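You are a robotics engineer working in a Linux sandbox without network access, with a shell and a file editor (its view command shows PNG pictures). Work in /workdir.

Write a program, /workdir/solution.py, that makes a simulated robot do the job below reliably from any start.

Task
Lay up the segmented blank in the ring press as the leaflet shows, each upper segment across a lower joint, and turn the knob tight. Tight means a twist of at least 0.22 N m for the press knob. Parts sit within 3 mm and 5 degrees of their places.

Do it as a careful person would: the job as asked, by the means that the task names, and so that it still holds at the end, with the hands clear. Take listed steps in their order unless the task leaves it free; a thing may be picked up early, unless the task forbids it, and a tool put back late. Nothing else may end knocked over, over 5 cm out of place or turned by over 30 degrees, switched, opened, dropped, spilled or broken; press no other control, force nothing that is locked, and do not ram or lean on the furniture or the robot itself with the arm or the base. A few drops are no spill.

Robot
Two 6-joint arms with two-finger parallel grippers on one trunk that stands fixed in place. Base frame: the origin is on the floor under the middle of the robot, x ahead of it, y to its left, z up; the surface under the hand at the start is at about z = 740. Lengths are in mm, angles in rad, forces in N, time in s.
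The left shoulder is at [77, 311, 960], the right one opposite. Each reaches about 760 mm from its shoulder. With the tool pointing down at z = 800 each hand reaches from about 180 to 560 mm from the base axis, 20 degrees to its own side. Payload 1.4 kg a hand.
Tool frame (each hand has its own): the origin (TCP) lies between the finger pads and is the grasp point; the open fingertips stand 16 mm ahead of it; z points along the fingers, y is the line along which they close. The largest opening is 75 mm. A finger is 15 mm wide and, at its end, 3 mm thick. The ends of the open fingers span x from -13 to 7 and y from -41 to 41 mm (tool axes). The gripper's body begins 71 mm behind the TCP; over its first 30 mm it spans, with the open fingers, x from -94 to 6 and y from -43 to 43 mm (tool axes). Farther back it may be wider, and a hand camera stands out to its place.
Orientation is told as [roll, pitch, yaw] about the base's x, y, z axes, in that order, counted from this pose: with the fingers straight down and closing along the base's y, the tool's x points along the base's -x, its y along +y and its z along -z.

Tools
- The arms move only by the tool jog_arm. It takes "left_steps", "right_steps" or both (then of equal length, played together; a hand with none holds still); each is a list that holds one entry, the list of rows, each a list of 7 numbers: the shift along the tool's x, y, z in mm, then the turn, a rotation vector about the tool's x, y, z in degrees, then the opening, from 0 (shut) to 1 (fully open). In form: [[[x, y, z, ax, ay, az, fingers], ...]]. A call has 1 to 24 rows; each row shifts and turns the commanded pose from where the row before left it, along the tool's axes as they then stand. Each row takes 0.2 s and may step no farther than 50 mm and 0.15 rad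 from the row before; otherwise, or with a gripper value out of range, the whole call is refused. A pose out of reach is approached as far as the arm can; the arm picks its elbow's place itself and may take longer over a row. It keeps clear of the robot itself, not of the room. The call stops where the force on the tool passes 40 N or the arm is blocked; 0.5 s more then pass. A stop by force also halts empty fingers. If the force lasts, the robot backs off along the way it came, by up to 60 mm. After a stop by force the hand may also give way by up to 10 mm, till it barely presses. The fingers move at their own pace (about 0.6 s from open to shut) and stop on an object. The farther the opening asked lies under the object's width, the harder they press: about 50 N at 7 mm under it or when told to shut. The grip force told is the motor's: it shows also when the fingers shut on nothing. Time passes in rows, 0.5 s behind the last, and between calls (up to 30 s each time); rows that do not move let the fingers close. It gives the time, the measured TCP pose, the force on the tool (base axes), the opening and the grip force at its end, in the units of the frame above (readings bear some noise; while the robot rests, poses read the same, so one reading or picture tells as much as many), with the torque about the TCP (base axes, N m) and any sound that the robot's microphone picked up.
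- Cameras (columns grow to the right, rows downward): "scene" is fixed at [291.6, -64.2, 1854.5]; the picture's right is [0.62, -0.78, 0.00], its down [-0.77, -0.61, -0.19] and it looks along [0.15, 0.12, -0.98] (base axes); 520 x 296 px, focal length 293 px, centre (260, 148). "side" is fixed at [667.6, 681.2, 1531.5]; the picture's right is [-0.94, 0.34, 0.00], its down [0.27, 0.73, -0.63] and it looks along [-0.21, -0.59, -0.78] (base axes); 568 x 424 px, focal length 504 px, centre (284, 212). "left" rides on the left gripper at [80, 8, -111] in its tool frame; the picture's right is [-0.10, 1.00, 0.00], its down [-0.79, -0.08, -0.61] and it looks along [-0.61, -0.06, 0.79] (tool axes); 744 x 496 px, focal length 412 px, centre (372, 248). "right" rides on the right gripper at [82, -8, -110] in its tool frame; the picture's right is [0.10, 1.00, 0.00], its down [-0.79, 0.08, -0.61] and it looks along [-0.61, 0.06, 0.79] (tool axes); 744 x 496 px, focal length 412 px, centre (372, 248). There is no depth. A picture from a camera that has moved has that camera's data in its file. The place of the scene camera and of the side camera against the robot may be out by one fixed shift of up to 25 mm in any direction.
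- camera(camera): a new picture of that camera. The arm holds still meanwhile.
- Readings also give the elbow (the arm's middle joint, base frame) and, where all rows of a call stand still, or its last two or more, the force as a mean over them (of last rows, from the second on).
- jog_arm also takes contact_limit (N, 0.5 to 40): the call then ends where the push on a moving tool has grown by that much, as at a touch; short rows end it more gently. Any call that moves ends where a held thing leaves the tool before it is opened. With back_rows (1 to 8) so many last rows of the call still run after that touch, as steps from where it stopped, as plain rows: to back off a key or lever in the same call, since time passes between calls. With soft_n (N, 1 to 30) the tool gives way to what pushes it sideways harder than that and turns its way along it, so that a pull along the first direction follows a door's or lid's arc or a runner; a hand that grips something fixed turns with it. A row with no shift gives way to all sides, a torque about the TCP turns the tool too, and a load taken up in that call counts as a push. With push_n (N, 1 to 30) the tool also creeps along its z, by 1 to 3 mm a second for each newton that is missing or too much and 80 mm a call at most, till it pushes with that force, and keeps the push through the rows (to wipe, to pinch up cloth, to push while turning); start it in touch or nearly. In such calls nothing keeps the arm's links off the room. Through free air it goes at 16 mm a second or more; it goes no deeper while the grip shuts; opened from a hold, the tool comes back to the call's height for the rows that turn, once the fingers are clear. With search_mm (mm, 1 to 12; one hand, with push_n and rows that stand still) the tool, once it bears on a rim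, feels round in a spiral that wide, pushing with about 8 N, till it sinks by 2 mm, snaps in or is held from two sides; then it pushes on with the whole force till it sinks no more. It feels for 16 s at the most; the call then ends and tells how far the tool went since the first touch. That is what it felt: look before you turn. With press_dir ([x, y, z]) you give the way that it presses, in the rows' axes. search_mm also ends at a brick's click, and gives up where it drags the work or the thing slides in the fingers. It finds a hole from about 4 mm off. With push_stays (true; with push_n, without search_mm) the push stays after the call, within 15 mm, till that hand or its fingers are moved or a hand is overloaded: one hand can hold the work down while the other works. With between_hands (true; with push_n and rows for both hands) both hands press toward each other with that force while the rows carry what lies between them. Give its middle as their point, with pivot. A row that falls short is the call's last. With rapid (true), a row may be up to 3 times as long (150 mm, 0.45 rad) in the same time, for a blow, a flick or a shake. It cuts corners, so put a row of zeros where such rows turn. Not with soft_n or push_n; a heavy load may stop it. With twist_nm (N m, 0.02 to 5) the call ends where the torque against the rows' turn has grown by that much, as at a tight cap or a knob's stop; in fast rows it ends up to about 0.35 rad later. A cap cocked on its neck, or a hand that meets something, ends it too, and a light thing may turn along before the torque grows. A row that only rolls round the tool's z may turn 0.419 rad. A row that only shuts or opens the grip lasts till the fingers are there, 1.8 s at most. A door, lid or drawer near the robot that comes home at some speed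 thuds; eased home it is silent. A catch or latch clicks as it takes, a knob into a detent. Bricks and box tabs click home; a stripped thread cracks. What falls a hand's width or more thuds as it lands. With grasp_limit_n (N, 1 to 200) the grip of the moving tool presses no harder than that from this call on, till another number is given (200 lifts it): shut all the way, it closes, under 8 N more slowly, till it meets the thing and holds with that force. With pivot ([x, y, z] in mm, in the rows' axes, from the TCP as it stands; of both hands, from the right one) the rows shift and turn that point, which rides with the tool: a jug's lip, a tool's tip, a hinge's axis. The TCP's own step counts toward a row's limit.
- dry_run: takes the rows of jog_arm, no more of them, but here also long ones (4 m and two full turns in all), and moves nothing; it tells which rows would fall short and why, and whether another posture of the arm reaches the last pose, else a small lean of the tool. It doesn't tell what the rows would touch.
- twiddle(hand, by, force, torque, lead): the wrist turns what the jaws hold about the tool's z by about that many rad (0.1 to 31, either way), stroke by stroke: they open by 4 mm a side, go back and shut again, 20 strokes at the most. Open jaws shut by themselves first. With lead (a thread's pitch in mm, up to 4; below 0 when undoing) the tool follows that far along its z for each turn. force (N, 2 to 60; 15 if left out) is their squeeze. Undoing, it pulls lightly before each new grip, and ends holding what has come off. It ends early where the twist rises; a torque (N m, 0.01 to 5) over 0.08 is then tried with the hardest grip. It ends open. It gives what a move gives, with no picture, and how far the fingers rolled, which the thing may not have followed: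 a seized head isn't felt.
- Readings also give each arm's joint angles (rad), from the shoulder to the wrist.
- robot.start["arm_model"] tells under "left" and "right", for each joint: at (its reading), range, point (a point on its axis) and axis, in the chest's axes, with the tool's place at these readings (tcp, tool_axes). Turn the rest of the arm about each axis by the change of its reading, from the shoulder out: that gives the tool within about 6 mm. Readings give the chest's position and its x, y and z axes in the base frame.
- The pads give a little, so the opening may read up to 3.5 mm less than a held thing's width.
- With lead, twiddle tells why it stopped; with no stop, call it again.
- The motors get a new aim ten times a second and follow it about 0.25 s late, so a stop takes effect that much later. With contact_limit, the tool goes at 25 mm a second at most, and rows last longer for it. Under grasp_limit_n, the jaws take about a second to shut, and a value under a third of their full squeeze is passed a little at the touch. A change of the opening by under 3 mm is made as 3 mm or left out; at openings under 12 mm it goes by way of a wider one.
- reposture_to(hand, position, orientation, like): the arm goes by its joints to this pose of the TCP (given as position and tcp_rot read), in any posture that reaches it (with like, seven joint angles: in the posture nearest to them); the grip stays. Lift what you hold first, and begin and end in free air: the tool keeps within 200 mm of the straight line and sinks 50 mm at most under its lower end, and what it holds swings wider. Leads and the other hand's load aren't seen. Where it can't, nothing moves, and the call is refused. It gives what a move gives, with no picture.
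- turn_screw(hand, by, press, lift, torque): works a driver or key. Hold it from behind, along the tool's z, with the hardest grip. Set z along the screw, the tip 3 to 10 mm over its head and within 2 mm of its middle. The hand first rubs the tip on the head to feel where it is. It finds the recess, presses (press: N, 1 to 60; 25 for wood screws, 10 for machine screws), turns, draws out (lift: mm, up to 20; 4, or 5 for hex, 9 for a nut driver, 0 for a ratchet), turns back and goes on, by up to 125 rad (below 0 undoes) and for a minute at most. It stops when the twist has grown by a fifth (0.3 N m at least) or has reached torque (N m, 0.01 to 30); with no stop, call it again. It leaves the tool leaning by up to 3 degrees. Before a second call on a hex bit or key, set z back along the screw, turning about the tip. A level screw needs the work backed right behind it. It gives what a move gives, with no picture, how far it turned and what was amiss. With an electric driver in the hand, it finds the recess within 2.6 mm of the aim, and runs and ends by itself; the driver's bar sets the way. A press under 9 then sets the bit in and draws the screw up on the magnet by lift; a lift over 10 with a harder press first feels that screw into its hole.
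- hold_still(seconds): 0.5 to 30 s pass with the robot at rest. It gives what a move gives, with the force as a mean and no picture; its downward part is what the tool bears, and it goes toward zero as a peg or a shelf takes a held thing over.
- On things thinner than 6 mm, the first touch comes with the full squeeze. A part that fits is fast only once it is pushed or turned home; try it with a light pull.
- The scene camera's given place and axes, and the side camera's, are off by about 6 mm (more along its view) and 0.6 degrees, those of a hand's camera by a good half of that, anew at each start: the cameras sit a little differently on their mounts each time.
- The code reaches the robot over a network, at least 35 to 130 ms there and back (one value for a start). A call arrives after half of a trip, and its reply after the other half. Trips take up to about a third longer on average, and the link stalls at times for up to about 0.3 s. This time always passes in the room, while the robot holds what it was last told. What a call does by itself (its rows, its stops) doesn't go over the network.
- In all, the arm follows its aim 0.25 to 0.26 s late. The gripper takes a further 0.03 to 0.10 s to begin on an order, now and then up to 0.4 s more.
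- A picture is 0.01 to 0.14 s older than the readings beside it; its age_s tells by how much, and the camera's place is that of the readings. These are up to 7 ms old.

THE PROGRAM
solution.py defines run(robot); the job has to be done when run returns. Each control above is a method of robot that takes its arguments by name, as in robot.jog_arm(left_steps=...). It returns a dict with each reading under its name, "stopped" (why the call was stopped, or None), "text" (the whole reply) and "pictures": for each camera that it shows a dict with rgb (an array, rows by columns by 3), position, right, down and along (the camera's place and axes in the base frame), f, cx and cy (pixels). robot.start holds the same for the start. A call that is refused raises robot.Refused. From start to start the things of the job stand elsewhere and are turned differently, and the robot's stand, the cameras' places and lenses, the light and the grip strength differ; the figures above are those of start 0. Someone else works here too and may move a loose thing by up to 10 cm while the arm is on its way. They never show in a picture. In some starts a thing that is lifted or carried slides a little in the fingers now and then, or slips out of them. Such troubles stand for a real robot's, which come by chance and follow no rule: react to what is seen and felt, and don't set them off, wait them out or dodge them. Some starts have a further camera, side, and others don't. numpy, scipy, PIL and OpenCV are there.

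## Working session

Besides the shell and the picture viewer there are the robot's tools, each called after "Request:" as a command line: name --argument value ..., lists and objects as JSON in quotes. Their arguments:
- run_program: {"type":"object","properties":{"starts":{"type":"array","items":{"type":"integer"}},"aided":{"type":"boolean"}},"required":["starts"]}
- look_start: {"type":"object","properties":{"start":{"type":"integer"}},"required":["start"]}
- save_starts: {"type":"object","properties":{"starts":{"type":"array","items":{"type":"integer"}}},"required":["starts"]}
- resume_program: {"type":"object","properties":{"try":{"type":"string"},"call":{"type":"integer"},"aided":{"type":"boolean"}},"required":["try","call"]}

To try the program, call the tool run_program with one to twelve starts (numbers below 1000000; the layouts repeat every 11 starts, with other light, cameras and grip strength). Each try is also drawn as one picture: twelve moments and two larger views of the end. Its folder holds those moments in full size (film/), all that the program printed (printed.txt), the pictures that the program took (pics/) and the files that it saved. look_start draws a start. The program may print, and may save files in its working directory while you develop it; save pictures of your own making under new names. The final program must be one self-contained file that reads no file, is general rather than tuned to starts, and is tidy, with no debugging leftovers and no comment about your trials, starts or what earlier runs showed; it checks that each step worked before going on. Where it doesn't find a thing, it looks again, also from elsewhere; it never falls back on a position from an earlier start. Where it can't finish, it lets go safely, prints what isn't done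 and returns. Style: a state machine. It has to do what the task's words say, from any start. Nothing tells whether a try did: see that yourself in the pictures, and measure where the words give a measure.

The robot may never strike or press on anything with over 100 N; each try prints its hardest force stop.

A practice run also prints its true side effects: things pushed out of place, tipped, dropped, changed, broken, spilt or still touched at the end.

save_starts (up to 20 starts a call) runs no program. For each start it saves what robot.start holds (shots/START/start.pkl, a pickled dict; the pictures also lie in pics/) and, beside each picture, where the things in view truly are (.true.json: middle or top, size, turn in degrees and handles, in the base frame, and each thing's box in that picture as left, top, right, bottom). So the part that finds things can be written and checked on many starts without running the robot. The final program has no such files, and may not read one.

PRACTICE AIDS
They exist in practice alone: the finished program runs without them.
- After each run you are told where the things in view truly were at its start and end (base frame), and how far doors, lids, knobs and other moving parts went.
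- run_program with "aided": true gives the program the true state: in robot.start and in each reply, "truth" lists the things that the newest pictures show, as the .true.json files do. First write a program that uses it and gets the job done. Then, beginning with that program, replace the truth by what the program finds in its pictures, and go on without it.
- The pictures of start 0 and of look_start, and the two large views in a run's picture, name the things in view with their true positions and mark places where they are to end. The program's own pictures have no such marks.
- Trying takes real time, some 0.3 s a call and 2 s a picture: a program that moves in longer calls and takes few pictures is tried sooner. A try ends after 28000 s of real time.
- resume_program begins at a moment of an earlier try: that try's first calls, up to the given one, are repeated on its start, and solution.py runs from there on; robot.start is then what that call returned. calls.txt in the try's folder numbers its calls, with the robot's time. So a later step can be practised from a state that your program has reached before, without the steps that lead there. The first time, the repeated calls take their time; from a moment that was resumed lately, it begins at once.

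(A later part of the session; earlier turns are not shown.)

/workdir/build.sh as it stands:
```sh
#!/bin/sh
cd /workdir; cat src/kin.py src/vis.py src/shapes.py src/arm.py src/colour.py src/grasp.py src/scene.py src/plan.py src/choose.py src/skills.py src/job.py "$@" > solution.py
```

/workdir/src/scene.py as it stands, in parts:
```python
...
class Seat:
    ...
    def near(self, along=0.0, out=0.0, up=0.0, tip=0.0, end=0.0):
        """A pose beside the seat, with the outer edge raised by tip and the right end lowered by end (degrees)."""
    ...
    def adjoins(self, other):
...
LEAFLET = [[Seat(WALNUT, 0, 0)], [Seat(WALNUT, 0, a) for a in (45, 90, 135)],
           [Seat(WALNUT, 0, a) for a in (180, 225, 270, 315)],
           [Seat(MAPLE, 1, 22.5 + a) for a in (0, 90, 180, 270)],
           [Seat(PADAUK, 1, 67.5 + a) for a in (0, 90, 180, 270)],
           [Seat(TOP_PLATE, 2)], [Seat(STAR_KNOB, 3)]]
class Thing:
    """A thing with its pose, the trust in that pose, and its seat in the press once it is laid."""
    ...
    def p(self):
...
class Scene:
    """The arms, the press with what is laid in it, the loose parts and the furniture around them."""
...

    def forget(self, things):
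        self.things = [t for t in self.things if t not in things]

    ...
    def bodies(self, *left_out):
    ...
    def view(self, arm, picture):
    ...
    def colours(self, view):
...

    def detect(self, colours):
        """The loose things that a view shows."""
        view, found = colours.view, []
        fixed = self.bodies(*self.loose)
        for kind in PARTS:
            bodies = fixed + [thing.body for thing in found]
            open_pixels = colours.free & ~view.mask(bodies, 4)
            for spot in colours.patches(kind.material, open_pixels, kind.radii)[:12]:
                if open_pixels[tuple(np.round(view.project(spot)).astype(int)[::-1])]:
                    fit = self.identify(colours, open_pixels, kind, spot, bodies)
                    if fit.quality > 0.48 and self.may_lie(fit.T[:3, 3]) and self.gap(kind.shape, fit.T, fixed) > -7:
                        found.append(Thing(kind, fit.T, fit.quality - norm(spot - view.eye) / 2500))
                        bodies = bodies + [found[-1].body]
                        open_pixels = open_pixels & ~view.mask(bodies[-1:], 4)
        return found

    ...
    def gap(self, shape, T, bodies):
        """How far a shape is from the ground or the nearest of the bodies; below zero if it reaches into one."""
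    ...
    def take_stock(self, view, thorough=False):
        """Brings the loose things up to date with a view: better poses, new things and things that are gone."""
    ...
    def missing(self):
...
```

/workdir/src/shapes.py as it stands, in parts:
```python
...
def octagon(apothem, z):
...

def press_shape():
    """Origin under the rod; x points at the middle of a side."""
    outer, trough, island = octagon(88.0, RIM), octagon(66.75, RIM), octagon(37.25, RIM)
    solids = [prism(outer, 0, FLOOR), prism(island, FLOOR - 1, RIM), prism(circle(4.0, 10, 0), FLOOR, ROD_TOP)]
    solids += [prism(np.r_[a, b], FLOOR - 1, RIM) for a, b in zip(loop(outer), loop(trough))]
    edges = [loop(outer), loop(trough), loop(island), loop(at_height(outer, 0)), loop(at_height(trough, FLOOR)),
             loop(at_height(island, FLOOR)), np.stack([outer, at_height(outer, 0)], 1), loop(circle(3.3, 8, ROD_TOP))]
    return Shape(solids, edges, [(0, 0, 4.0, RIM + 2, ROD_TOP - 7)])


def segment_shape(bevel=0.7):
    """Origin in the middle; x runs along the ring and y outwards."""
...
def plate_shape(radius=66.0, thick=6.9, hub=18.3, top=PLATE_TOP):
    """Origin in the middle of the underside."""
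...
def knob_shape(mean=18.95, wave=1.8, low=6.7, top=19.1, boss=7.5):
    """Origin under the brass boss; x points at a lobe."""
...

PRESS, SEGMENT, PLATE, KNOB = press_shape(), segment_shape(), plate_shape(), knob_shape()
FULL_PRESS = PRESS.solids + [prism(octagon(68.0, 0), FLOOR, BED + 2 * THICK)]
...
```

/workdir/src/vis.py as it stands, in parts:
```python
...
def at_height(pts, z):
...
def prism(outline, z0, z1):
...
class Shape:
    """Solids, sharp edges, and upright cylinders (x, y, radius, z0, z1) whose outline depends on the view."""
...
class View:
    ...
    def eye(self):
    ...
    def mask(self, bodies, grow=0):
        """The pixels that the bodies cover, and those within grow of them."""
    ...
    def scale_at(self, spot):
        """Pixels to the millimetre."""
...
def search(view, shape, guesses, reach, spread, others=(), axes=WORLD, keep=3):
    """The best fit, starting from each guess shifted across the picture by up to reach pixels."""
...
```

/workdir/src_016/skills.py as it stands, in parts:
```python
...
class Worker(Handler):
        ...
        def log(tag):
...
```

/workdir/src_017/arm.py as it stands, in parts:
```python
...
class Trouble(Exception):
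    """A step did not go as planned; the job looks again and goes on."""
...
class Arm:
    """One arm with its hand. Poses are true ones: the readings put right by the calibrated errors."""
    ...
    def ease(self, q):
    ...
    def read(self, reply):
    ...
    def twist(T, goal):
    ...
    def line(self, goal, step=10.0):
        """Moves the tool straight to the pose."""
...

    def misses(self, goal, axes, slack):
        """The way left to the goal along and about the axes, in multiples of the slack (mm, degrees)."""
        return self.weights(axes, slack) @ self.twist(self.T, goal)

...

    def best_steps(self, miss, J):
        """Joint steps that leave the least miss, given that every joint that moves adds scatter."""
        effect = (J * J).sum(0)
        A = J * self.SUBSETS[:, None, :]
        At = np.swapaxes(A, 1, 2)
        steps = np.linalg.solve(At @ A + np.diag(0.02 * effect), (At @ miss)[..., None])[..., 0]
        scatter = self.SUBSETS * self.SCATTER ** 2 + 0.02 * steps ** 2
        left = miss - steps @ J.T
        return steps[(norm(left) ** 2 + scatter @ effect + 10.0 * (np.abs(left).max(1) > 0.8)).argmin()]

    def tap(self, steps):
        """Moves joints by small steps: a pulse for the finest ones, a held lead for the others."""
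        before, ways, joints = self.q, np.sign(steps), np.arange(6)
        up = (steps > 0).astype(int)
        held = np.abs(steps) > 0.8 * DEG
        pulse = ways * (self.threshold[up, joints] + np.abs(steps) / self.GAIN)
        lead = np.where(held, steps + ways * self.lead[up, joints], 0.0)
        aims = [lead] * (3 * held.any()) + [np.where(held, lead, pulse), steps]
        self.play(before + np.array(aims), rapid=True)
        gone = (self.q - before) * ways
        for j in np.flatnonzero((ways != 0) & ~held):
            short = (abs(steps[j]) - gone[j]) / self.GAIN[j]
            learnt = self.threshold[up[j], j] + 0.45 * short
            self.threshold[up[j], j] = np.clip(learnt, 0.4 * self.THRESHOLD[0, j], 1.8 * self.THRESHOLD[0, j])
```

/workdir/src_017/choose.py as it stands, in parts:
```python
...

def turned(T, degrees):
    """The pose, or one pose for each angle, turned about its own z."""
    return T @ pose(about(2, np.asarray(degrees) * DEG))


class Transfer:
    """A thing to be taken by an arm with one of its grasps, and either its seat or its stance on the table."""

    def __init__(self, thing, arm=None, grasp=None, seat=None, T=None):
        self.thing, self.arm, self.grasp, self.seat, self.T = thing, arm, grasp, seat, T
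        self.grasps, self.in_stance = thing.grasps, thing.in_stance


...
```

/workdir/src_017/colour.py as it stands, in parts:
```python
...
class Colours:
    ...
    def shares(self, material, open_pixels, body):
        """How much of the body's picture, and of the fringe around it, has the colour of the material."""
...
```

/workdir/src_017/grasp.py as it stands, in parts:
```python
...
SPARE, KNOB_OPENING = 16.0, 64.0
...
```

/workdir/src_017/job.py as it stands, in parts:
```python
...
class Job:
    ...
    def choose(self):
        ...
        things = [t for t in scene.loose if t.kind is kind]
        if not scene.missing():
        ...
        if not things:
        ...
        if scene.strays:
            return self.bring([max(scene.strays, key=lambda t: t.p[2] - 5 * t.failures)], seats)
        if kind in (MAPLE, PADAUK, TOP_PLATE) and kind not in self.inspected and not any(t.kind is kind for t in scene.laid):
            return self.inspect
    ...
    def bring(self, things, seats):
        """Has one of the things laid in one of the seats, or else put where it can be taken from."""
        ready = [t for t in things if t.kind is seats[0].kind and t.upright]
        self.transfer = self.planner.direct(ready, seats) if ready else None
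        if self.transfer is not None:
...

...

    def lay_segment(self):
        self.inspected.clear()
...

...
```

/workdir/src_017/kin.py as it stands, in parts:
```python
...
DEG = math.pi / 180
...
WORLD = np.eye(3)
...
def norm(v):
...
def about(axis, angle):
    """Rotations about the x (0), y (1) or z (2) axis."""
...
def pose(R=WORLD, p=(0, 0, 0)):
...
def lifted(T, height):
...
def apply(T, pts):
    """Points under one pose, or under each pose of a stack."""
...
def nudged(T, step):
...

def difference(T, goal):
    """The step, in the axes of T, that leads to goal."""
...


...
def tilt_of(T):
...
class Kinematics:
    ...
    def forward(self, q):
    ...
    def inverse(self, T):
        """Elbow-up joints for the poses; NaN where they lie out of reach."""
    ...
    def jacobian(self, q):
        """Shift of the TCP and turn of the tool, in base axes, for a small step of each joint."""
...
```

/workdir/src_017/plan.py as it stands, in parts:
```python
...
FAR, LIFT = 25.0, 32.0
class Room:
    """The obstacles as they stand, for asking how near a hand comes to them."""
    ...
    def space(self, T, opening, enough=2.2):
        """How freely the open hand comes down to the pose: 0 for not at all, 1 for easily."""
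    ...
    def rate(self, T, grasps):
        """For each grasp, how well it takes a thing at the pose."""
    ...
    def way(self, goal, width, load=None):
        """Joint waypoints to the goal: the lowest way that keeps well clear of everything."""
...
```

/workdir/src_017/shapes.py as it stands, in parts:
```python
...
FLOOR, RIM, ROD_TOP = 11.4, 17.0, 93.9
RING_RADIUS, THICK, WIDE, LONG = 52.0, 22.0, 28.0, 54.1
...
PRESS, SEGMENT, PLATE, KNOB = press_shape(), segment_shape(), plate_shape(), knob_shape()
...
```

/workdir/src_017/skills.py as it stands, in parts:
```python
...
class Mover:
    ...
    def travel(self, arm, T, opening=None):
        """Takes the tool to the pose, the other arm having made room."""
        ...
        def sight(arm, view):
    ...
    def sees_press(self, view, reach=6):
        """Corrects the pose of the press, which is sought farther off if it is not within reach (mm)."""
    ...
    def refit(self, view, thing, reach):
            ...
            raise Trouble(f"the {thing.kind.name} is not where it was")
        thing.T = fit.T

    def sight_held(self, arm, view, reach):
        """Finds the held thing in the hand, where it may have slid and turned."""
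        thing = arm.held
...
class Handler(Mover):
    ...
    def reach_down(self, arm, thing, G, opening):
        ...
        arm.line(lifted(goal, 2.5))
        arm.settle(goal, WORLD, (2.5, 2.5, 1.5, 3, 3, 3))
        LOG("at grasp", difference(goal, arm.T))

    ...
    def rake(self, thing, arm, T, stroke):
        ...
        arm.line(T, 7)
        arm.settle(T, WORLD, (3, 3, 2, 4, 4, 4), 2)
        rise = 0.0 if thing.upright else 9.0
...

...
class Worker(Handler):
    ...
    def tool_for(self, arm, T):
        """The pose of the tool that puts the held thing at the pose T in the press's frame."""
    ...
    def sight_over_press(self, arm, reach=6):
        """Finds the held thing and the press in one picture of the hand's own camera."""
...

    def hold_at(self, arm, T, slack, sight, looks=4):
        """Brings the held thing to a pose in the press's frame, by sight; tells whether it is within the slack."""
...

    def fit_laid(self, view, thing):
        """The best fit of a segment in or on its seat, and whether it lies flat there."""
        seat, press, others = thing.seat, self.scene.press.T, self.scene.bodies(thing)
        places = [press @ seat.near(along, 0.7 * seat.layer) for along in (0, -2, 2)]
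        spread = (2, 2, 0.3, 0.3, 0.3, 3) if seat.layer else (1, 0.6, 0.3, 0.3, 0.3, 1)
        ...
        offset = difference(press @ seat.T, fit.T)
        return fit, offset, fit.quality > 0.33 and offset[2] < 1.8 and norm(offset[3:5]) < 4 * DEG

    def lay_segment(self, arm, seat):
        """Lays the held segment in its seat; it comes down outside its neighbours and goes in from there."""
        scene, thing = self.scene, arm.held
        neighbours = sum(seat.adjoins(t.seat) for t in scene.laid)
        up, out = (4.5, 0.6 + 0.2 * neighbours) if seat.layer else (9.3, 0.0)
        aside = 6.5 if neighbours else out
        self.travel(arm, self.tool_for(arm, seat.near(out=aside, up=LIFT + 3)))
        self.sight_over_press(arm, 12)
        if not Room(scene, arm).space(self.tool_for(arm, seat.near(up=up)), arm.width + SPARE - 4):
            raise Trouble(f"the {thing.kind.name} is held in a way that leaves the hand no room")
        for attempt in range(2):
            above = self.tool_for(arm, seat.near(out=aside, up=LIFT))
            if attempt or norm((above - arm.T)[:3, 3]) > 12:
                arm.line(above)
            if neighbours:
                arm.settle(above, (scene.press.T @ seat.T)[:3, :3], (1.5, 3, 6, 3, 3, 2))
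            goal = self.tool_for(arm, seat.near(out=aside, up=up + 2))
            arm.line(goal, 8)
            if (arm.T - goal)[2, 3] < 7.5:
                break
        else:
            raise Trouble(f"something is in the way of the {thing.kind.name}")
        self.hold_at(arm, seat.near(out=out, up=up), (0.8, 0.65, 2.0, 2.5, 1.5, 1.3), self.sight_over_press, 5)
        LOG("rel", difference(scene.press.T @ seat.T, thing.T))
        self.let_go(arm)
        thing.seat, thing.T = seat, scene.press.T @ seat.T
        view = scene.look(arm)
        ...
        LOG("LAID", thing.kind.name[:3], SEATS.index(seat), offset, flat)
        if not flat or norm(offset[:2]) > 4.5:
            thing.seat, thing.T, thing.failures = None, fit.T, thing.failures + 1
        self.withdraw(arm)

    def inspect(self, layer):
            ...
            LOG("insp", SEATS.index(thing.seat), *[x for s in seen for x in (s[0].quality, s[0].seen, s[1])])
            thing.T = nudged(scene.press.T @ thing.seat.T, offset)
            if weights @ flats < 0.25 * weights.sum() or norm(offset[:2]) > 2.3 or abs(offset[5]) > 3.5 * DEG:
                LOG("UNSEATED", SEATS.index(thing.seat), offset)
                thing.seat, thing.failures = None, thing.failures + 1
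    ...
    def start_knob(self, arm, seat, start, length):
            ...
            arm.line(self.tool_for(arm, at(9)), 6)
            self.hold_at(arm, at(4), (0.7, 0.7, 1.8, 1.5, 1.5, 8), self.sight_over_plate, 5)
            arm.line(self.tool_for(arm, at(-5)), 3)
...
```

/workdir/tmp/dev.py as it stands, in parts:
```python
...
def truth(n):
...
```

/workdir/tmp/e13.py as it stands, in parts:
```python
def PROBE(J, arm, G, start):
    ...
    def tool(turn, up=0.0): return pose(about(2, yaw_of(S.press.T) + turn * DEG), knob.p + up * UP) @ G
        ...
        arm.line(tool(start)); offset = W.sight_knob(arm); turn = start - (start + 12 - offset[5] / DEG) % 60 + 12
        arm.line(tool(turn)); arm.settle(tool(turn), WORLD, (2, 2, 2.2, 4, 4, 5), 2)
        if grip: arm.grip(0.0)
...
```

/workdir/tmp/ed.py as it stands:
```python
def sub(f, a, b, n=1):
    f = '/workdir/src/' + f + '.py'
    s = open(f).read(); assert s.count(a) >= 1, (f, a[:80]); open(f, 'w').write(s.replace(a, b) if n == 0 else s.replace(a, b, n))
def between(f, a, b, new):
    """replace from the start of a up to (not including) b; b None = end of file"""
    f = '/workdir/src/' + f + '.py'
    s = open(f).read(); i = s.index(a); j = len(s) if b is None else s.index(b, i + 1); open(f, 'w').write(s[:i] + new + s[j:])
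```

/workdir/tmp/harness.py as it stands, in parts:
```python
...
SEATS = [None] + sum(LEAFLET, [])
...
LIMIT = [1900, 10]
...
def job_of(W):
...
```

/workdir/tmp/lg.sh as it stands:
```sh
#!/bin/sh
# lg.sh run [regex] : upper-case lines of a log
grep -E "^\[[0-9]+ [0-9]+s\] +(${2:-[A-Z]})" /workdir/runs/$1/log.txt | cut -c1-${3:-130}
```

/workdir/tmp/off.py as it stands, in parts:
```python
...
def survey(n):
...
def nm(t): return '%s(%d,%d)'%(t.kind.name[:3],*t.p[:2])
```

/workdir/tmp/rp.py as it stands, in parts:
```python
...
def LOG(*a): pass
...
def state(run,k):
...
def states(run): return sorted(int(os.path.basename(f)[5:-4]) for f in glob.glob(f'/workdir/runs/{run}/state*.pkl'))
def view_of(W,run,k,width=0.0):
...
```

```bash
cd /workdir/tmp; cat > u8.py <<'E'
from off import *
import off
for n in map(int,sys.argv[1:]):
    f=f'/workdir/tmp/scene{n}.pkl'
    if os.path.exists(f): os.remove(f)
    seen=[];old=Scene.detect
    def det(s,c):
        r=old(s,c);seen.extend((t.kind.name,t.p.copy(),t.trust+norm(t.p-c.view.eye)/2500) for t in r);return r
    Scene.detect=det;t0=time.time();S=survey(n);Scene.detect=old
    T=truth(n);pt=[t for t in T if t['name']=='ring press'][0];o=S.home[:2,3]-pt['centre'][:2]
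    def d(k,p): return min([norm(p[:2]-o-t['centre'][:2]) for t in T if t['name']==k] or [0])
    good=[q for k,p,q in seen if 'segment' in k and d(k,p)<14];bad=[(k[:3],p[:2].round(),round(q,2)) for k,p,q in seen if 'segment' in k and d(k,p)>=14]
    print(n,'%.0fs'%(time.time()-t0),[k.name for k in S.missing()],'err',np.round(sorted([d(t.kind.name,t.p) for t in S.things])[-3:],1),'q',np.round(np.percentile(good,[0,10,50]),2),'PK',[round(q,2) for k,p,q in seen if 'segment' not in k],'bad',bad,[nm(t) for t in S.things if not t.upright])
E
python3 u8.py 0 1 2 3 4 5 > /tmp/a.txt & python3 u8.py 6 7 8 9 10 > /tmp/b.txt; wait; cat /tmp/a.txt /tmp/b.txt | sed 's/np.float64//g;s/array//g'
```

```text
0 9s [] err [ 6.3  7.7 85.1] q [0.57 0.67 0.82] PK [(0.72), (0.78), (0.8), (0.72)] bad [('pad', ([ 520., -330.]), (0.72)), ('pad', ([ 519., -326.]), (0.84)), ('pad', ([ 515., -329.]), (0.84))] ['wal(378,96)']
1 9s [] err [ 7.9  9.3 66. ] q [0.55 0.72 0.79] PK [(0.67), (0.84), (0.77), (0.82), (0.77), (0.8), (0.65), (0.84)] bad [('pad', ([ 534., -351.]), (0.68)), ('pad', ([ 536., -348.]), (0.81)), ('pad', ([ 565., -196.]), (0.74)), ('wal', ([ 419., -313.]), (0.56))] []
2 13s [] err [10.1 15.5 85.3] q [0.57 0.66 0.8 ] PK [(0.68), (0.81), (0.77)] bad [('pad', ([ 526., -182.]), (0.7)), ('pad', ([696.,  44.]), (0.81)), ('pad', ([ 523., -178.]), (0.84)), ('pad', ([ 532., -178.]), (0.86)), ('map', ([603., 300.]), (0.77)), ('map', ([686., 252.]), (0.72))] []
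3 9s [] err [  5.6   5.7 111.1] q [0.49 0.66 0.87] PK [(0.78), (0.77), (0.79), (0.81)] bad [('pad', ([ 528., -284.]), (0.64)), ('pad', ([ 551., -279.]), (0.85))] ['pad(551,-278)']
4 11s [] err [  9.2  13.5 182.5] q [0.49 0.72 0.81] PK [(0.77), (0.8), (0.78), (0.87)] bad [('pad', ([ 515., -217.]), (0.8)), ('pad', ([ 514., -215.]), (0.87)), ('pad', ([ 512., -218.]), (0.84)), ('map', ([562., 291.]), (0.78))] []
5 9s [] err [  5.2   6.4 101.9] q [0.52 0.57 0.8 ] PK [(0.73), (0.78), (0.77), (0.8)] bad [('pad', ([ 530., -202.]), (0.6)), ('pad', ([ 533., -201.]), (0.81)), ('wal', ([518.,  73.]), (0.5)), ('pad', ([ 528., -200.]), (0.87)), ('pad', ([ 524., -204.]), (0.77)), ('pad', ([ 689., -130.]), (0.81)), ('pad', ([ 533., -194.]), (0.83))] []
6 10s [] err [ 10.3  14.  120. ] q [0.54 0.63 0.81] PK [(0.72), (0.63), (0.81)] bad [('pad', ([ 528., -275.]), (0.77)), ('pad', ([699.,  41.]), (0.87)), ('pad', ([ 528., -272.]), (0.88)), ('pad', ([ 522., -275.]), (0.78))] []
7 9s [] err [  5.2   5.7 145.9] q [0.53 0.76 0.84] PK [(0.76), (0.8), (0.54), (0.72), (0.85), (0.58)] bad [('pad', ([ 528., -370.]), (0.74)), ('pad', ([ 528., -369.]), (0.87)), ('pad', ([ 696., -154.]), (0.8)), ('pad', ([ 522., -370.]), (0.67))] []
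8 12s [] err [  9.7  12.2 118.1] q [0.48 0.67 0.83] PK [(0.73), (0.74), (0.72), (0.52)] bad [('pad', ([ 540., -406.]), (0.8)), ('pad', ([ 729., -109.]), (0.51)), ('pad', ([ 540., -402.]), (0.88)), ('pad', ([ 534., -405.]), (0.84))] ['wal(459,381)']
9 10s [] err [  5.3   6.1 114.4] q [0.51 0.62 0.77] PK [(0.74), (0.81), (0.5), (0.57), (0.81), (0.8), (0.83)] bad [('pad', ([ 528., -352.]), (0.75)), ('pad', ([ 527., -348.]), (0.83)), ('pad', ([ 521., -352.]), (0.85))] []
10 12s [] err [ 7.8  8.4 81.5] q [0.61 0.64 0.81] PK [(0.7), (0.81), (0.59), (0.65), (0.75)] bad [('pad', ([ 526., -279.]), (0.71)), ('pad', ([694.,   1.]), (0.79)), ('pad', ([ 529., -272.]), (0.83)), ('pad', ([ 521., -277.]), (0.83))] []
```

```bash
cd /workdir/tmp; cat > ed1.py <<'E'
from ed import *
sub('shapes','''def press_shape():
    """Origin under the rod; x points at the middle of a side."""''','''def press_shape(ringed):
    """Origin under the rod; x points at the middle of a side. If ringed, the lower ring is a part of it."""''')
sub('shapes','''    return Shape(solids, edges, [(0, 0, 4.0, RIM + 2, ROD_TOP - 7)])''','''    if ringed:
        rims = [octagon(RING_RADIUS + side * WIDE / 2, BED + THICK - 0.7) for side in (1, -1)]
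        solids += [prism(np.r_[a, b], FLOOR, BED + THICK - 0.7) for a, b in zip(*map(loop, rims))]
        edges += [*map(loop, rims), *(np.stack([rim, at_height(rim, RIM)], 1) for rim in rims)]
    return Shape(solids, edges, [(0, 0, 4.0, RIM + 2, ROD_TOP - 7)])''')
sub('shapes','''PRESS, SEGMENT, PLATE, KNOB = press_shape(), segment_shape(), plate_shape(), knob_shape()''','''PRESS, RINGED_PRESS = press_shape(False), press_shape(True)
SEGMENT, PLATE, KNOB = segment_shape(), plate_shape(), knob_shape()''')
E
python3 ed1.py; cat > u9.py <<'E'
from rp import *
import rp
def ringed(joints):
    s=press_shape(True)
    if joints:
        rims = [octagon(RING_RADIUS + side * WIDE / 2, BED + THICK - 0.7) for side in (1, -1)]
        s=Shape(s.solids,[s.edges,np.stack(rims,1)],s.cylinders)
    return s
SH=dict(press=PRESS,ring=ringed(0),joint=ringed(1));R={k:[] for k in SH};QQ={k:[] for k in SH}
for run in ('017_start21','017_start13','017_start17','017_start14'):
    L=open(f'/workdir/runs/{run}/log.txt').read().split('\n');num=lambda l:int(l.split()[0][1:]);ST=states(run)
    ins=[num(l) for l in L if 'state inspect' in l]
    for l in [l for l in L if 'LAID map' in l][:9]:
        k=num(l);si=int(l.split()[4]);nxt=[i for i in ins if i>k]
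        if not nxt or any(f'LAID map {si} ' in x and k<num(x)<nxt[0] for x in L if x.startswith('[')): continue
        def meas(W,v,shape):
            S=W.scene;ring=[t for t in S.laid if t.seat.layer==0]*(shape is not PRESS)
            t=[t for t in S.things if t.seat is SEATS[si]]
            if not t: return None
            f=search(v,shape,[S.press.T],int(8*v.scale_at(S.press.p)),(6,6,3,1.5,1.5,4),S.bodies(S.press,*ring))
            g=search(v,SEGMENT,[f.T@SEATS[si].near(a) for a in (0,-2,2)],9,(2,2,.3,.3,.3,3),S.bodies(t[0]),(f.T@SEATS[si].T)[:3,:3])
            return difference(f.T@SEATS[si].T,g.T)[[0,1,5]]*[1,1,1/DEG],f.quality,g.quality*g.seen
        W=state(run,min(s for s in ST if s>k));v=view_of(W,run,k,44.0);W2=state(run,nxt[0])
        vs=[view_of(W2,run,p,75.0) for p in [num(l) for l in L if '] press q' in l and nxt[0]<num(l)<nxt[0]+9][:2]]
        for n,sh in SH.items():
            m=[meas(W,v,sh)]+[meas(W2,x,sh) for x in vs]
            if all(m) and len(m)==3: R[n].append([x[0] for x in m]);QQ[n].append([x[1] for x in m])
for n,r in R.items():
    r=np.array(r);print(n,len(r),'own-insp',(r[:,0]-r[:,1:].mean(1)).mean(0),(r[:,0]-r[:,1:].mean(1)).std(0),'insp diff rms',np.sqrt(((r[:,1]-r[:,2])**2).mean(0)),np.abs(r[:,1]-r[:,2]).max(0),np.mean(QQ[n],0),np.min(QQ[n],0))
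E
time python3 u9.py
```

```text
press 34 own-insp [ 0.1  0.1 -0.1] [0.3 0.3 0.2] insp diff rms [0.3 0.3 0.2] [0.6 0.5 0.6] [0.8 0.9 0.8] [0.7 0.8 0.8]
ring 34 own-insp [ 0.   0.1 -0. ] [0.3 0.4 0.3] insp diff rms [0.3 0.3 0.2] [0.7 0.6 0.6] [0.7 0.8 0.8] [0.5 0.7 0.7]
joint 34 own-insp [-0.   0.1  0. ] [0.3 0.3 0.3] insp diff rms [0.3 0.3 0.2] [0.7 0.5 0.6] [0.7 0.8 0.8] [0.6 0.7 0.7]
real	0m33.434s
user	0m33.110s
sys	0m0.407s
```

```bash
cd /workdir/tmp; cat > ed1.py <<'E'
from ed import *
sub('shapes','''def press_shape(ringed):
    """Origin under the rod; x points at the middle of a side. If ringed, the lower ring is a part of it."""''','''def press_shape():
    """Origin under the rod; x points at the middle of a side."""''')
between('shapes','    if ringed:','    return Shape(solids, edges, [(0, 0, 4.0','')
sub('shapes','''PRESS, RINGED_PRESS = press_shape(False), press_shape(True)
SEGMENT, PLATE, KNOB = segment_shape(), plate_shape(), knob_shape()''','''PRESS, SEGMENT, PLATE, KNOB = press_shape(), segment_shape(), plate_shape(), knob_shape()''')

between('arm','    def misses(self','    def best_steps','''    def weights(self, axes, slack, landing=False):
        """Turns a twist into multiples of the slack (mm, degrees) along and about the axes.

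        For a landing, what counts is the twist that is left once the shoulder alone has put the height right.
        """
        shear = np.eye(6)
        if landing:
            arc = self.kin.jacobian(self.q)[:, 1]
            shear[:, 2] = np.where(shear[:, 2], 1.0, -arc / arc[2])
        return np.kron(np.eye(2), axes.T) @ shear / (np.array(slack) * np.repeat([1.0, DEG], 3))[:, None]

    def settle(self, goal, weights, tries=3):
        """Taps the joints towards the goal till the weighted miss is small."""
        for _ in range(tries):
            miss = weights @ self.twist(self.T, goal)
            if np.abs(miss).max() < 1.0:
                return
            self.tap(self.best_steps(miss, weights @ self.kin.jacobian(self.q)))

    def shoulder_step(self, rise):
        """The step of the shoulder alone that raises the tool by that much."""
        return np.eye(6)[1] * rise / self.kin.jacobian(self.q)[2, 1]

    def above(self, goal, height):
        """The pose from which the shoulder alone lowers the tool to the goal."""
        q = self.kin.inverse(goal) + self.shoulder_step(height)
        if self.ease(q) < 0.5:
            raise Trouble(f"the {self.name} arm does not reach that far")
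        return self.kin.forward(q)

    def land(self, level, tries=4):
        """Lowers the tool gently, by the shoulder alone, to the level or onto what is there."""
        for more in range(tries):
            height = self.T[2, 3] - level
            if height < 0.6:
                return
            self.tap(self.shoulder_step(-min(height, 4.5) - 0.8 - 0.5 * more), learn=False)

''')
sub('arm','def tap(self, steps):','def tap(self, steps, learn=True):')
sub('arm','np.flatnonzero((ways != 0) & ~held):','np.flatnonzero((ways != 0) & ~held & learn):')
sub('skills','arm.settle(goal, WORLD, (2.5, 2.5, 1.5, 3, 3, 3))','arm.settle(goal, arm.weights(WORLD, (2.5, 2.5, 1.5, 3, 3, 3)))')
sub('skills','arm.settle(T, WORLD, (3, 3, 2, 4, 4, 4), 2)','arm.settle(T, arm.weights(WORLD, (3, 3, 2, 4, 4, 4)), 2)')
sub('skills','arm.settle(tool(turn), WORLD, (2, 2, 2.2, 4, 4, 5), 2)','arm.settle(tool(turn), arm.weights(WORLD, (2, 2, 2.2, 4, 4, 5)), 2)')
between('skills','    def hold_at(','    def fit_laid','''    def hold_at(self, arm, T, slack, sight, height=0.0, looks=5):
        """Brings the held thing by sight to a pose in the press's frame, or to a height from which to land there."""
        scene = self.scene
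        for left in range(looks, -1, -1):
            sight(arm)
            goal, weights = arm.above(self.tool_for(arm, T), height), arm.weights((scene.press.T @ T)[:3, :3], slack, height > 0)
            misses = weights @ arm.twist(arm.T, goal)
            LOG("hold", difference(scene.press.T @ T, arm.held.T), misses.round(1).tolist())
            if np.abs(misses).max() < 1.15 or not left:
                return
            if (goal - arm.T)[2, 3] > 1.4 * slack[2]:
                arm.line(lifted(goal, 2), 7)
            arm.settle(goal, weights)

    def touch_down(self, arm, T):
        """Sets the held segment down on the lower ring at the pose T, again if it does not come to rest there."""
        for attempt in range(4):
            if attempt:
                arm.tap(arm.shoulder_step(4.5))
            self.hold_at(arm, T, (0.6, 0.6, 2.0, 2.0, 1.3, 1.2), self.sight_over_press, 4.2)
            arm.land(self.tool_for(arm, T)[2, 3])
            self.sight_over_press(arm)
            miss = difference(self.scene.press.T @ T, arm.held.T)
            LOG("landed", miss)
            if norm(miss[:2]) < 0.9 + 0.25 * attempt and miss[2] < 2.2 and abs(miss[5]) < 2.2 * DEG:
                return

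    def between_neighbours(self, seat):
        """The pose near an upper seat that leaves a segment some play between its neighbours as they lie."""
        scene = self.scene
        neighbours = [t.body for t in scene.laid if seat.adjoins(t.seat)]

        def merit(place):
            play = scene.gap(SEGMENT, scene.press.T @ seat.near(*place), neighbours)
            return min(play, 0.65) - 0.1 * math.hypot(place[0], place[1] - 0.4) ** 2

        return seat.near(*max(itertools.product(np.arange(-4, 5) * 0.3, np.arange(1, 6) * 0.35), key=merit))

''')
sub('skills','''places = [press @ seat.near(along, 0.7 * seat.layer) for along in (0, -2, 2)]''','''places = [press @ seat.near(along, 0.5 * seat.layer) for along in (0, -2, 2)]''')
sub('skills','offset[2] < 1.8 and','offset[2] < 2.8 and')
between('skills','    def lay_segment(','        LOG("rel"','''    def lay_segment(self, arm, seat):
        """Lays the held segment in its seat; it comes down outside its neighbours and goes in from there."""
        scene, thing = self.scene, arm.held
        up = 4.5 if seat.layer else 9.0
        aside = 6.5 if any(seat.adjoins(t.seat) for t in scene.laid) else 0.0
        self.travel(arm, self.tool_for(arm, seat.near(out=aside, up=LIFT + 3)))
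        self.sight_over_press(arm, 12)
        if not Room(scene, arm).space(self.tool_for(arm, seat.near(up=up)), arm.width + SPARE - 4):
            raise Trouble(f"the {thing.kind.name} is held in a way that leaves the hand no room")
        for attempt in range(2):
            above = self.tool_for(arm, seat.near(out=aside, up=LIFT))
            if attempt or norm((above - arm.T)[:3, 3]) > 12:
                arm.line(above)
            if aside:
                arm.settle(above, arm.weights((scene.press.T @ seat.T)[:3, :3], (1.5, 3, 6, 3, 3, 2)))
            goal = self.tool_for(arm, seat.near(out=aside, up=up + 2))
            arm.line(goal, 8)
            if (arm.T - goal)[2, 3] < 7.5:
                break
        else:
            raise Trouble(f"something is in the way of the {thing.kind.name}")
        if seat.layer:
            self.touch_down(arm, self.between_neighbours(seat))
        else:
            self.hold_at(arm, seat.near(up=up), (0.8, 0.65, 2.0, 2.5, 1.5, 1.3), self.sight_over_press)
''')
sub('skills','''        if not flat or norm(offset[:2]) > 4.5:
            thing.seat, thing.T, thing.failures = None, fit.T, thing.failures + 1
''','''        thing.T = fit.T
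        if not flat or norm(offset[:2]) > 3.0:
            thing.seat, thing.failures = None, thing.failures + 1
''')
sub('skills','''norm(offset[:2]) > 2.3 or abs(offset[5]) > 3.5 * DEG:''','''norm(offset[:2]) > allowed or abs(offset[5]) > 3.5 * DEG:''')
sub('skills','''            thing.T = nudged(scene.press.T @ thing.seat.T, offset)
''','''            thing.T = nudged(scene.press.T @ thing.seat.T, offset)
            allowed = min(1.6 + 0.3 * thing.failures, 2.4) if layer and len(sightings) < 8 else 2.4
''')
sub('skills','(0.7, 0.7, 1.8, 1.5, 1.5, 8), self.sight_over_plate, 5)','(0.7, 0.7, 1.8, 1.5, 1.5, 8), self.sight_over_plate)')

sub('scene','''        view, found = colours.view, []
        fixed = self.bodies(*self.loose)
''','''        view, found = colours.view, self.detect_seated(colours)
        fixed = self.bodies(*self.loose)
''')
sub('scene','''    def detect(self, colours):
''','''    def detect_seated(self, colours):
        """The segments that lie in or near the seats that are next to be filled."""
        view, fixed, found = colours.view, self.bodies(*self.strays), []
        open_pixels = colours.free & ~view.mask([t.body for t in self.laid if t.seat.layer], 2)
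        for seat in next(filter(None, map(self.open_seats, LEAFLET[:5])), []):
            guesses = [self.press.T @ turned(seat.near(up=up), turn) for up in (0, 4) for turn in (0, -10, 10)]
            if colours.shares(seat.kind.material, open_pixels, (SEGMENT.solids, guesses[0], 0))[0] > 0.5:
                fit = search(view, SEGMENT, guesses, int(8 * view.scale_at(self.press.p)), (6, 6, 3, 8, 8, 10), fixed)
                if fit.quality * min(1.0, fit.seen / 0.55) > 0.55:
                    found.append(Thing(seat.kind, fit.T, fit.quality))
        return found

    def detect(self, colours):
''')
between('choose','def turned(','class Transfer','')
sub('kin','def difference(','''def turned(T, degrees):
    """The pose, or one pose for each angle, turned about its own z."""
    return T @ pose(about(2, np.asarray(degrees) * DEG))


def difference(''')
sub('job','''            return self.bring([max(scene.strays, key=lambda t: t.p[2] - 5 * t.failures)], seats)
''','''            stray = max(scene.strays, key=lambda t: t.p[2] - 5 * t.failures)
            return self.bring([stray], scene.seats_for(stray, seats))
''')
sub('job','''        ready = [t for t in things if t.kind is seats[0].kind and t.upright]
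''','''        ready = [t for t in things if seats and t.kind is seats[0].kind and t.upright]
''')
sub('scene','''    def forget(self, things):''','''    def seats_for(self, stray, seats):
        """Of the seats, the one that is nearest to the stray, unless another stray is in its way."""
        places = np.array([apply(self.press.T, seat.T[:3, 3]) for seat in seats])
        nearest = norm(places - stray.p).argmin()
        return [] if any(norm(t.p - places[nearest]) < 34 for t in self.strays if t is not stray) else [seats[nearest]]

    def forget(self, things):''')
E
python3 ed1.py; sed -i 's/arm.settle(tool(turn), WORLD, (2, 2, 2.2, 4, 4, 5), 2)/arm.settle(tool(turn), arm.weights(WORLD, (2, 2, 2.2, 4, 4, 5)), 2)/' e13.py; cat lm.py; cat > u10.py <<'E'
from rp import *
W=state('017_start13',589);S=W.scene;J=job_of(W)
print([(nm(t),t.p[2].round(1),round(tilt_of(t.T)/DEG),t.failures) for t in S.strays])
t=max(S.strays,key=lambda t:t.p[2]-5*t.failures)
for a in S.arms: print(Room(S,a).rate(t.stance,t.grasps).round(1)[:20])
for k,ps in ((596,(606,610)),):
  for p in ps:
    W=state('017_start13',606);S=W.scene;S.forget(S.strays);v=view_of(W,'017_start13',p,75.);W.sees_press(v,12);S.take_stock(v,True);print([(nm(t),t.p[2].round(1),round(t.trust,2)) for t in S.strays],[SEATS.index(t.seat) for t in S.laid],[k.name for k in S.missing()])
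E
python3 u10.py
```

```text
# logic mock: ideal robot, perception stubbed, offline scene
import sys;sys.path.insert(0,'/workdir/tmp')
import mock,runpy,os,pickle,time,numpy as np
def go(n,tail):
    os.makedirs(f'/tmp/mock/start{n}',exist_ok=True);os.chdir(f'/tmp/mock/start{n}');open('log.txt','w')
    g={};exec(compile(open('/workdir/solution.py').read(),'solution.py','exec'),g);m=mock.Mock(n)
    Fit=g['Fit'];g['search']=lambda v,s,gs,*a,**k:Fit(gs[0],.9,1.);g['find_mount']=lambda a,p:Fit(a.mount)
    L0=g['LOG'];g['LOG']=lambda t,*a:None if a and isinstance(a[0],g['View']) else L0(t,*a)
    g['save']=lambda *a:None;g['LIMIT'][0]=3000
    def cal(W):
        S=W.scene;off,P=pickle.load(open(f'/workdir/tmp/off{n}.pkl','rb'));S.press=g['Thing'](g['RING_PRESS'],P);S.given=S.home=P;K={k.name:k for k in g['PARTS']}
        S.things=[g['Thing'](K[k],T,t) for k,T,t in pickle.load(open(f'/workdir/tmp/scene{n}.pkl','rb'))];return True
    g['Mover'].calibrate=cal;g['Scene'].take_stock=lambda s,v,thorough=False:None
    lo=g['Mover'].look_over
    def look_over(W,spot,forget=0,vary=0):
        lo(W,spot,0,vary)
        for t in W.scene.loose:
            if np.linalg.norm(t.p-spot)<5 and t.T[2,2]<.8: t.T=g['pose'](np.eye(3),(*t.p[:2],760))
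    g['Mover'].look_over=look_over
    grip=g['Arm'].grip;want=[0]
    def gr(a,o):
        grip(a,o)
        if o==0 and want[0]: a.fake=want[0];want[0]=0
        elif o>0: a.fake=None
        if getattr(a,'fake',None): a.width=a.fake
    rd=g['Arm'].read
    def read(a,r):
        rd(a,r)
        if getattr(a,'fake',None): a.width=a.fake
    g['Arm'].grip=gr;g['Arm'].read=read
    down=g['Handler'].reach_down
    def rdn(W,arm,thing,G,opening): down(W,arm,thing,G,opening);want[0]=8 if thing is W.scene.press else opening-17
    g['Handler'].reach_down=rdn
    fl=g['Worker'].fit_laid;g['Worker'].fit_laid=lambda W,v,t:(Fit(W.scene.press.T@t.seat.T,.9,1),np.zeros(6),True)
    tk=g['Worker'].turn_knob;cnt=[0]
    def turn(W,arm,deg,drift,step):
        cnt[0]+=1;stop=cnt[0]>19;tk(W,arm,5 if stop else deg,drift,step);want[0]=36;return stop
    g['Worker'].turn_knob=turn
    ss=g['Worker'].sight_over_plate
    def sop(W,arm,reach=6):
        v=ss(W,arm,reach)
        if arm.held is not None and cnt[0]: arm.held.T=W.scene.press.T@g['LEAFLET'][-1][0].near(up=8)
        return v
    g['Worker'].sight_over_plate=sop
    t0=time.time();g['run'](m);print('mock',n,'t %.0f calls %d pics %d cpu %.0f'%(m.t,m.calls,m.pics,time.time()-t0))
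for n in sys.argv[1:]: go(int(n),None)
[('map(548,28)', np.float64(760.0), 1, 0)]
[0. 0. 0. 0. 0. 0. 0. 0. 0. 0. 0. 0. 0. 0. 0. 0. 0. 0. 0. 0.]
[0. 0. 0. 0. 0. 0. 0. 0. 0. 0. 0. 0. 0. 0. 0. 0. 0. 0. 0. 0.]
[('map(509,49)', np.float64(793.5), 0.92)] [11, 1, 5, 7, 4, 8, 2, 6, 3, 9] []
[('map(509,49)', np.float64(793.4), 0.85)] [11, 1, 5, 7, 4, 8, 2, 6, 3, 9] []
```

```bash
cd /workdir; for r in 13 14 17 21; do grep -m1 -B1 "state inspect" runs/017_start$r/log.txt | head -1; done; cat > tmp/r18.py <<'E'
RESUMES = {'start21': '017_start21/state427', 'start13': '017_start13/state%d', 'start17': '017_start17/state%d', 'start14': '017_start14/state%d'}
E
./build.sh tmp/harness.py tmp/e13.py; cd tmp; python3 lm.py 10 2>&1 | tail; grep -E "landed|TROUBLE|TIGHT" /tmp/mock/start10/log.txt | head
```

```text
[324 584s] saved 324
[540 1058s] saved 540
[391 685s] saved 391
[427 730s] saved 427
mock 10 t 1013 calls 422 pics 189 cpu 13
[252 413s] landed [-0.3  0.3 -0.8  0.4  0.3  0. ]
[270 436s] landed [ 0.4  0.2 -0.8  0.3 -0.3  0.3]
[289 460s] landed [ 0.2 -0.3 -0.8 -0.1 -0.2 -0.2]
[320 501s] landed [-0.2 -0.3 -0.8 -0.1  0.3 -0.3]
[345 539s] landed [ 0.3  0.1 -0.8 -1.2 -0.4 -0.3]
[364 564s] landed [ 0.3 -0.5 -0.6 -1.6  0.1  0.8]
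[396 610s] landed [-0.4 -0.  -0.8 -0.9  0.2  0.1]
[431 668s] landed [-0.4 -0.2 -0.8 -0.9  0.4  0.1]
[609 1007s] TIGHT True
```

```bash
cd /workdir; cat > tmp/r18.py <<'E'
RESUME = '/workdir/runs/' + {'21': '017_start21/state427', '13': '017_start13/state324', '17': '017_start17/state391', '14': '017_start14/state540'}[os.getcwd().split('start')[-1].split('_')[0].split('/')[0]] + '.pkl'
LIMIT[:] = [1750, 6]
E
./build.sh tmp/harness.py tmp/e13.py tmp/r18.py
```

```text
(no output)
```

Request:
resume_program --try "017_start21" --call 427

```text
start 21: the program ran to its end; ended at 1761 s after 905 calls; force stops 0; side effects: none; picture: runs/018_start21/film.png
truly, at the start (base frame, mm): ring press middle [570.0, 50.0, 796.0], turned -90.0 degrees; walnut segment middle [444.0, 99.0, 760.0], turned 66.0 degrees; walnut segment middle [446.0, -56.0, 760.0], turned -83.0 degrees; walnut segment middle [374.0, 334.0, 751.0], turned 97.0 degrees; walnut segment middle [437.0, 284.0, 760.0], turned 37.0 degrees; walnut segment middle [418.0, 26.0, 760.0], turned 172.0 degrees; walnut segment middle [343.0, -4.0, 751.0], turned -26.0 degrees; walnut segment middle [307.0, -265.0, 751.0], turned 67.0 degrees; walnut segment middle [460.0, -388.0, 751.0], turned 144.0 degrees; maple segment middle [695.0, 89.0, 760.0], turned -84.0 degrees; maple segment middle [667.0, 222.0, 760.0], turned -72.0 degrees; maple segment middle [609.0, 438.0, 760.0], turned 95.0 degrees; maple segment middle [532.0, 184.0, 760.0], turned 7.0 degrees; padauk segment middle [705.0, 14.0, 760.0], turned 140.0 degrees; padauk segment middle [595.0, -105.0, 760.0], turned -90.0 degrees; padauk segment middle [525.0, -190.0, 760.0], turned -90.0 degrees
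truly, at the end (base frame, mm): ring press middle [520.0, 41.0, 796.0], turned -86.0 degrees; walnut segment middle [486.0, 1.0, 772.0], turned 140.0 degrees; walnut segment middle [524.0, -10.0, 772.0], turned -176.0 degrees; walnut segment middle [516.0, 97.0, 778.0], turned -8.0 degrees; walnut segment middle [572.0, 45.0, 772.0], turned -86.0 degrees; walnut segment middle [468.0, 36.0, 772.0], turned 95.0 degrees; walnut segment middle [555.0, 80.0, 772.0], turned -41.0 degrees; walnut segment middle [480.0, 74.0, 772.0], turned 50.0 degrees; walnut segment middle [560.0, 7.0, 772.0], turned -131.0 degrees; maple segment middle [566.0, 64.0, 794.0], turned -65.0 degrees; maple segment middle [547.0, -2.0, 794.0], turned -150.0 degrees; maple segment middle [471.0, 207.0, 760.0], turned -134.0 degrees; maple segment middle [508.0, 32.0, 781.0], turned 123.0 degrees; padauk segment middle [659.0, -54.0, 760.0], turned 116.0 degrees; padauk segment middle [595.0, -105.0, 760.0], turned -90.0 degrees; padauk segment middle [525.0, -190.0, 760.0], turned -90.0 degrees
[684 1048s] TROUBLE the press is not where it was
[725 1134s] TROUBLE the press is not where it was
[1251 1653s] TROUBLE the maple segment is not where it was
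dev limit
Not done: the work took too many steps. Not laid: maple segment, maple segment, maple segment, padauk segment, padauk segment, padauk segment, padauk segment, plate, knob. The knob is not known to be tight.
```

```bash
cd /workdir; tmp/lg.sh 018_start21 '[A-Z]|pick|landed' 130 | head -90
```

```text
[434 746s] UNSEATED 5 [ 0.7  0.1  1.4 -0.1  2.3 -0.1]
[434 746s] pick wal [452.  57. 773.] right 6 5
[460 782s] LAID wal 5 [ 2.7  0.9 -1.8 -0.7 -1.3 -0.2] True
[467 798s] pick map [534. 185. 761.] left 4 10
[484 820s] landed [-0.4 -0.3  0.1 -0.   0.9 -0. ]
[486 822s] LAID map 10 [-0.6  0.1 -0.1  0.1 -0.1  0. ] True
[487 824s] pick map [609. 439. 761.] left 46 11
[520 862s] landed [ 0.5 -3.4  0.2 -0.   0.1  1.3]
[534 875s] landed [-0.1 -0.6  0.4  0.8  0.2  0.1]
[536 876s] LAID map 11 [-0.2 -0.2 -0.1 -0.4 -0.   0.1] True
[537 879s] pick map [667. 221. 760.] left 28 12
[576 927s] landed [-1.5 -3.8  1.7 -3.3 -0.9  0.4]
[603 951s] landed [-4.3 -0.3  2.6 -4.4 -2.1 -0.3]
[630 980s] landed [-5.7  6.   5.  -3.4 -3.  -3.1]
[657 1008s] landed [-2.9  0.6  2.8 -3.2 -4.4 -1.9]
[659 1010s] LAID map 12 [-0.   1.7 -0.4  0.3 -0.1 -2.5] True
[660 1012s] pick map [699. 109. 760.] left 29 None
[673 1033s] STAGED map [605. 206. 758.]
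[673 1033s] pick map [605. 206. 758.] left 7 9
[684 1048s] TROUBLE the press is not where it was
[691 1061s] STAGED map [608. 180. 758.]
[717 1119s] DRAWN [-12.   -4.2  -0.1   0.2  -0.2  -9.9]
[719 1124s] DRAWN [-5.1 -1.1 -1.3 -0.3  0.4 -5.3]
[721 1127s] DRAWN [-7.  -3.  -1.   0.  -0.6 -4.4]
[723 1132s] DRAWN [-6.   2.4 -0.4 -0.4 -0.1 -2. ]
[725 1134s] TROUBLE the press is not where it was
[730 1144s] pick map [607. 178. 759.] left 7 9
[766 1184s] landed [-0.2  0.2  2.4  0.9 -2.6 -0. ]
[793 1208s] landed [ 2.   1.2  2.8  1.7 -4.4  0.3]
[820 1230s] landed [-0.6 -0.7  2.7  1.9 -3.8  0.3]
[847 1254s] landed [ 1.7  1.3  2.7  1.9 -4.4  0.3]
[849 1255s] LAID map 9 [ 3.8  1.4  0.4  0.  -0.  -0.2] True
[850 1258s] pick map [570.  61. 793.] left 7 9
[889 1298s] landed [ 0.   0.9  2.7  1.  -3.6  0.9]
[916 1321s] landed [ 4.1  3.2  2.7  0.9 -4.6  0.5]
[943 1345s] landed [ 1.1  2.2  3.8  2.7 -6.2  0.3]
[970 1369s] landed [ 2.1  0.9  3.2  3.7 -5.2  0.3]
[972 1370s] LAID map 9 [ 3.3  0.9  0.2  0.  -0.2 -1.8] True
[973 1373s] pick map [570.  60. 793.] left 8 9
[1015 1420s] landed [-1.6 -1.4  0.8  0.1 -0.9 -0.1]
[1041 1445s] landed [-0.9 -0.5  0.4  0.7 -0.2 -0.6]
[1043 1447s] LAID map 9 [-1.1 -0.1  0.3  0.1  0.2 -0.5] True
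[1050 1464s] UNSEATED 11 [ 1.1  3.9 -0.2 -0.1  0.   1. ]
[1050 1464s] UNSEATED 10 [ 0.2 -0.9 -1.2  1.1  0.8  0.5]
[1050 1464s] UNSEATED 12 [-2.2 -2.1  0.9  0.2  3.5 -1.8]
[1050 1464s] pick map [547.  -3. 795.] right 16 12
[1087 1502s] landed [-1.9 -0.6  3.2  1.4  1.2 -0.1]
[1097 1510s] landed [-0.8  0.2  3.3  0.4  1.2 -0.1]
[1104 1516s] landed [-0.5 -0.   3.4  0.5  1.5 -0.1]
[1131 1537s] landed [-2.8 -0.3  3.6  1.4  2.5 -0.5]
[1133 1539s] LAID map 12 [-6.9 -1.1 -0.1  0.1  0.4  2.1] True
[1134 1541s] pick map [473.  17. 794.] left 16 11
[1165 1578s] landed [-1.4 -0.1  3.7  1.5  1.7 -0. ]
[1192 1601s] landed [-2.  -0.3  5.   0.4  3.2 -0.1]
[1219 1623s] landed [-3.4 -1.2  4.8 -0.   3.5 -0.2]
[1246 1645s] landed [-2.7 -0.4  5.2 -0.6  4.2 -0.4]
[1248 1646s] LAID map 11 [-7.7 -1.6  0.1  0.1  0.3  3. ] True
[1249 1649s] pick map [501.  87. 793.] left 5 10
[1251 1653s] TROUBLE the maple segment is not where it was
[1256 1665s] pick map [553.  -1. 793.] right 17 12
[1279 1694s] landed [-1.  -0.2  2.5  0.9  0.2 -0.2]
[1286 1700s] landed [-1.8 -0.2  2.4  0.9  0.3 -0.2]
[1299 1710s] landed [-1.2 -0.3  2.5  0.8  0.5 -0.1]
[1308 1716s] landed [-1.2 -0.   2.4  1.4  0.8  0.1]
[1310 1718s] LAID map 12 [-5.1 -1.2 -0.1  0.1  0.4  3.1] True
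[1311 1720s] pick map [483.  12. 792.] left 15 None
[1330 1755s] STAGED map [476. 208. 758.]
```

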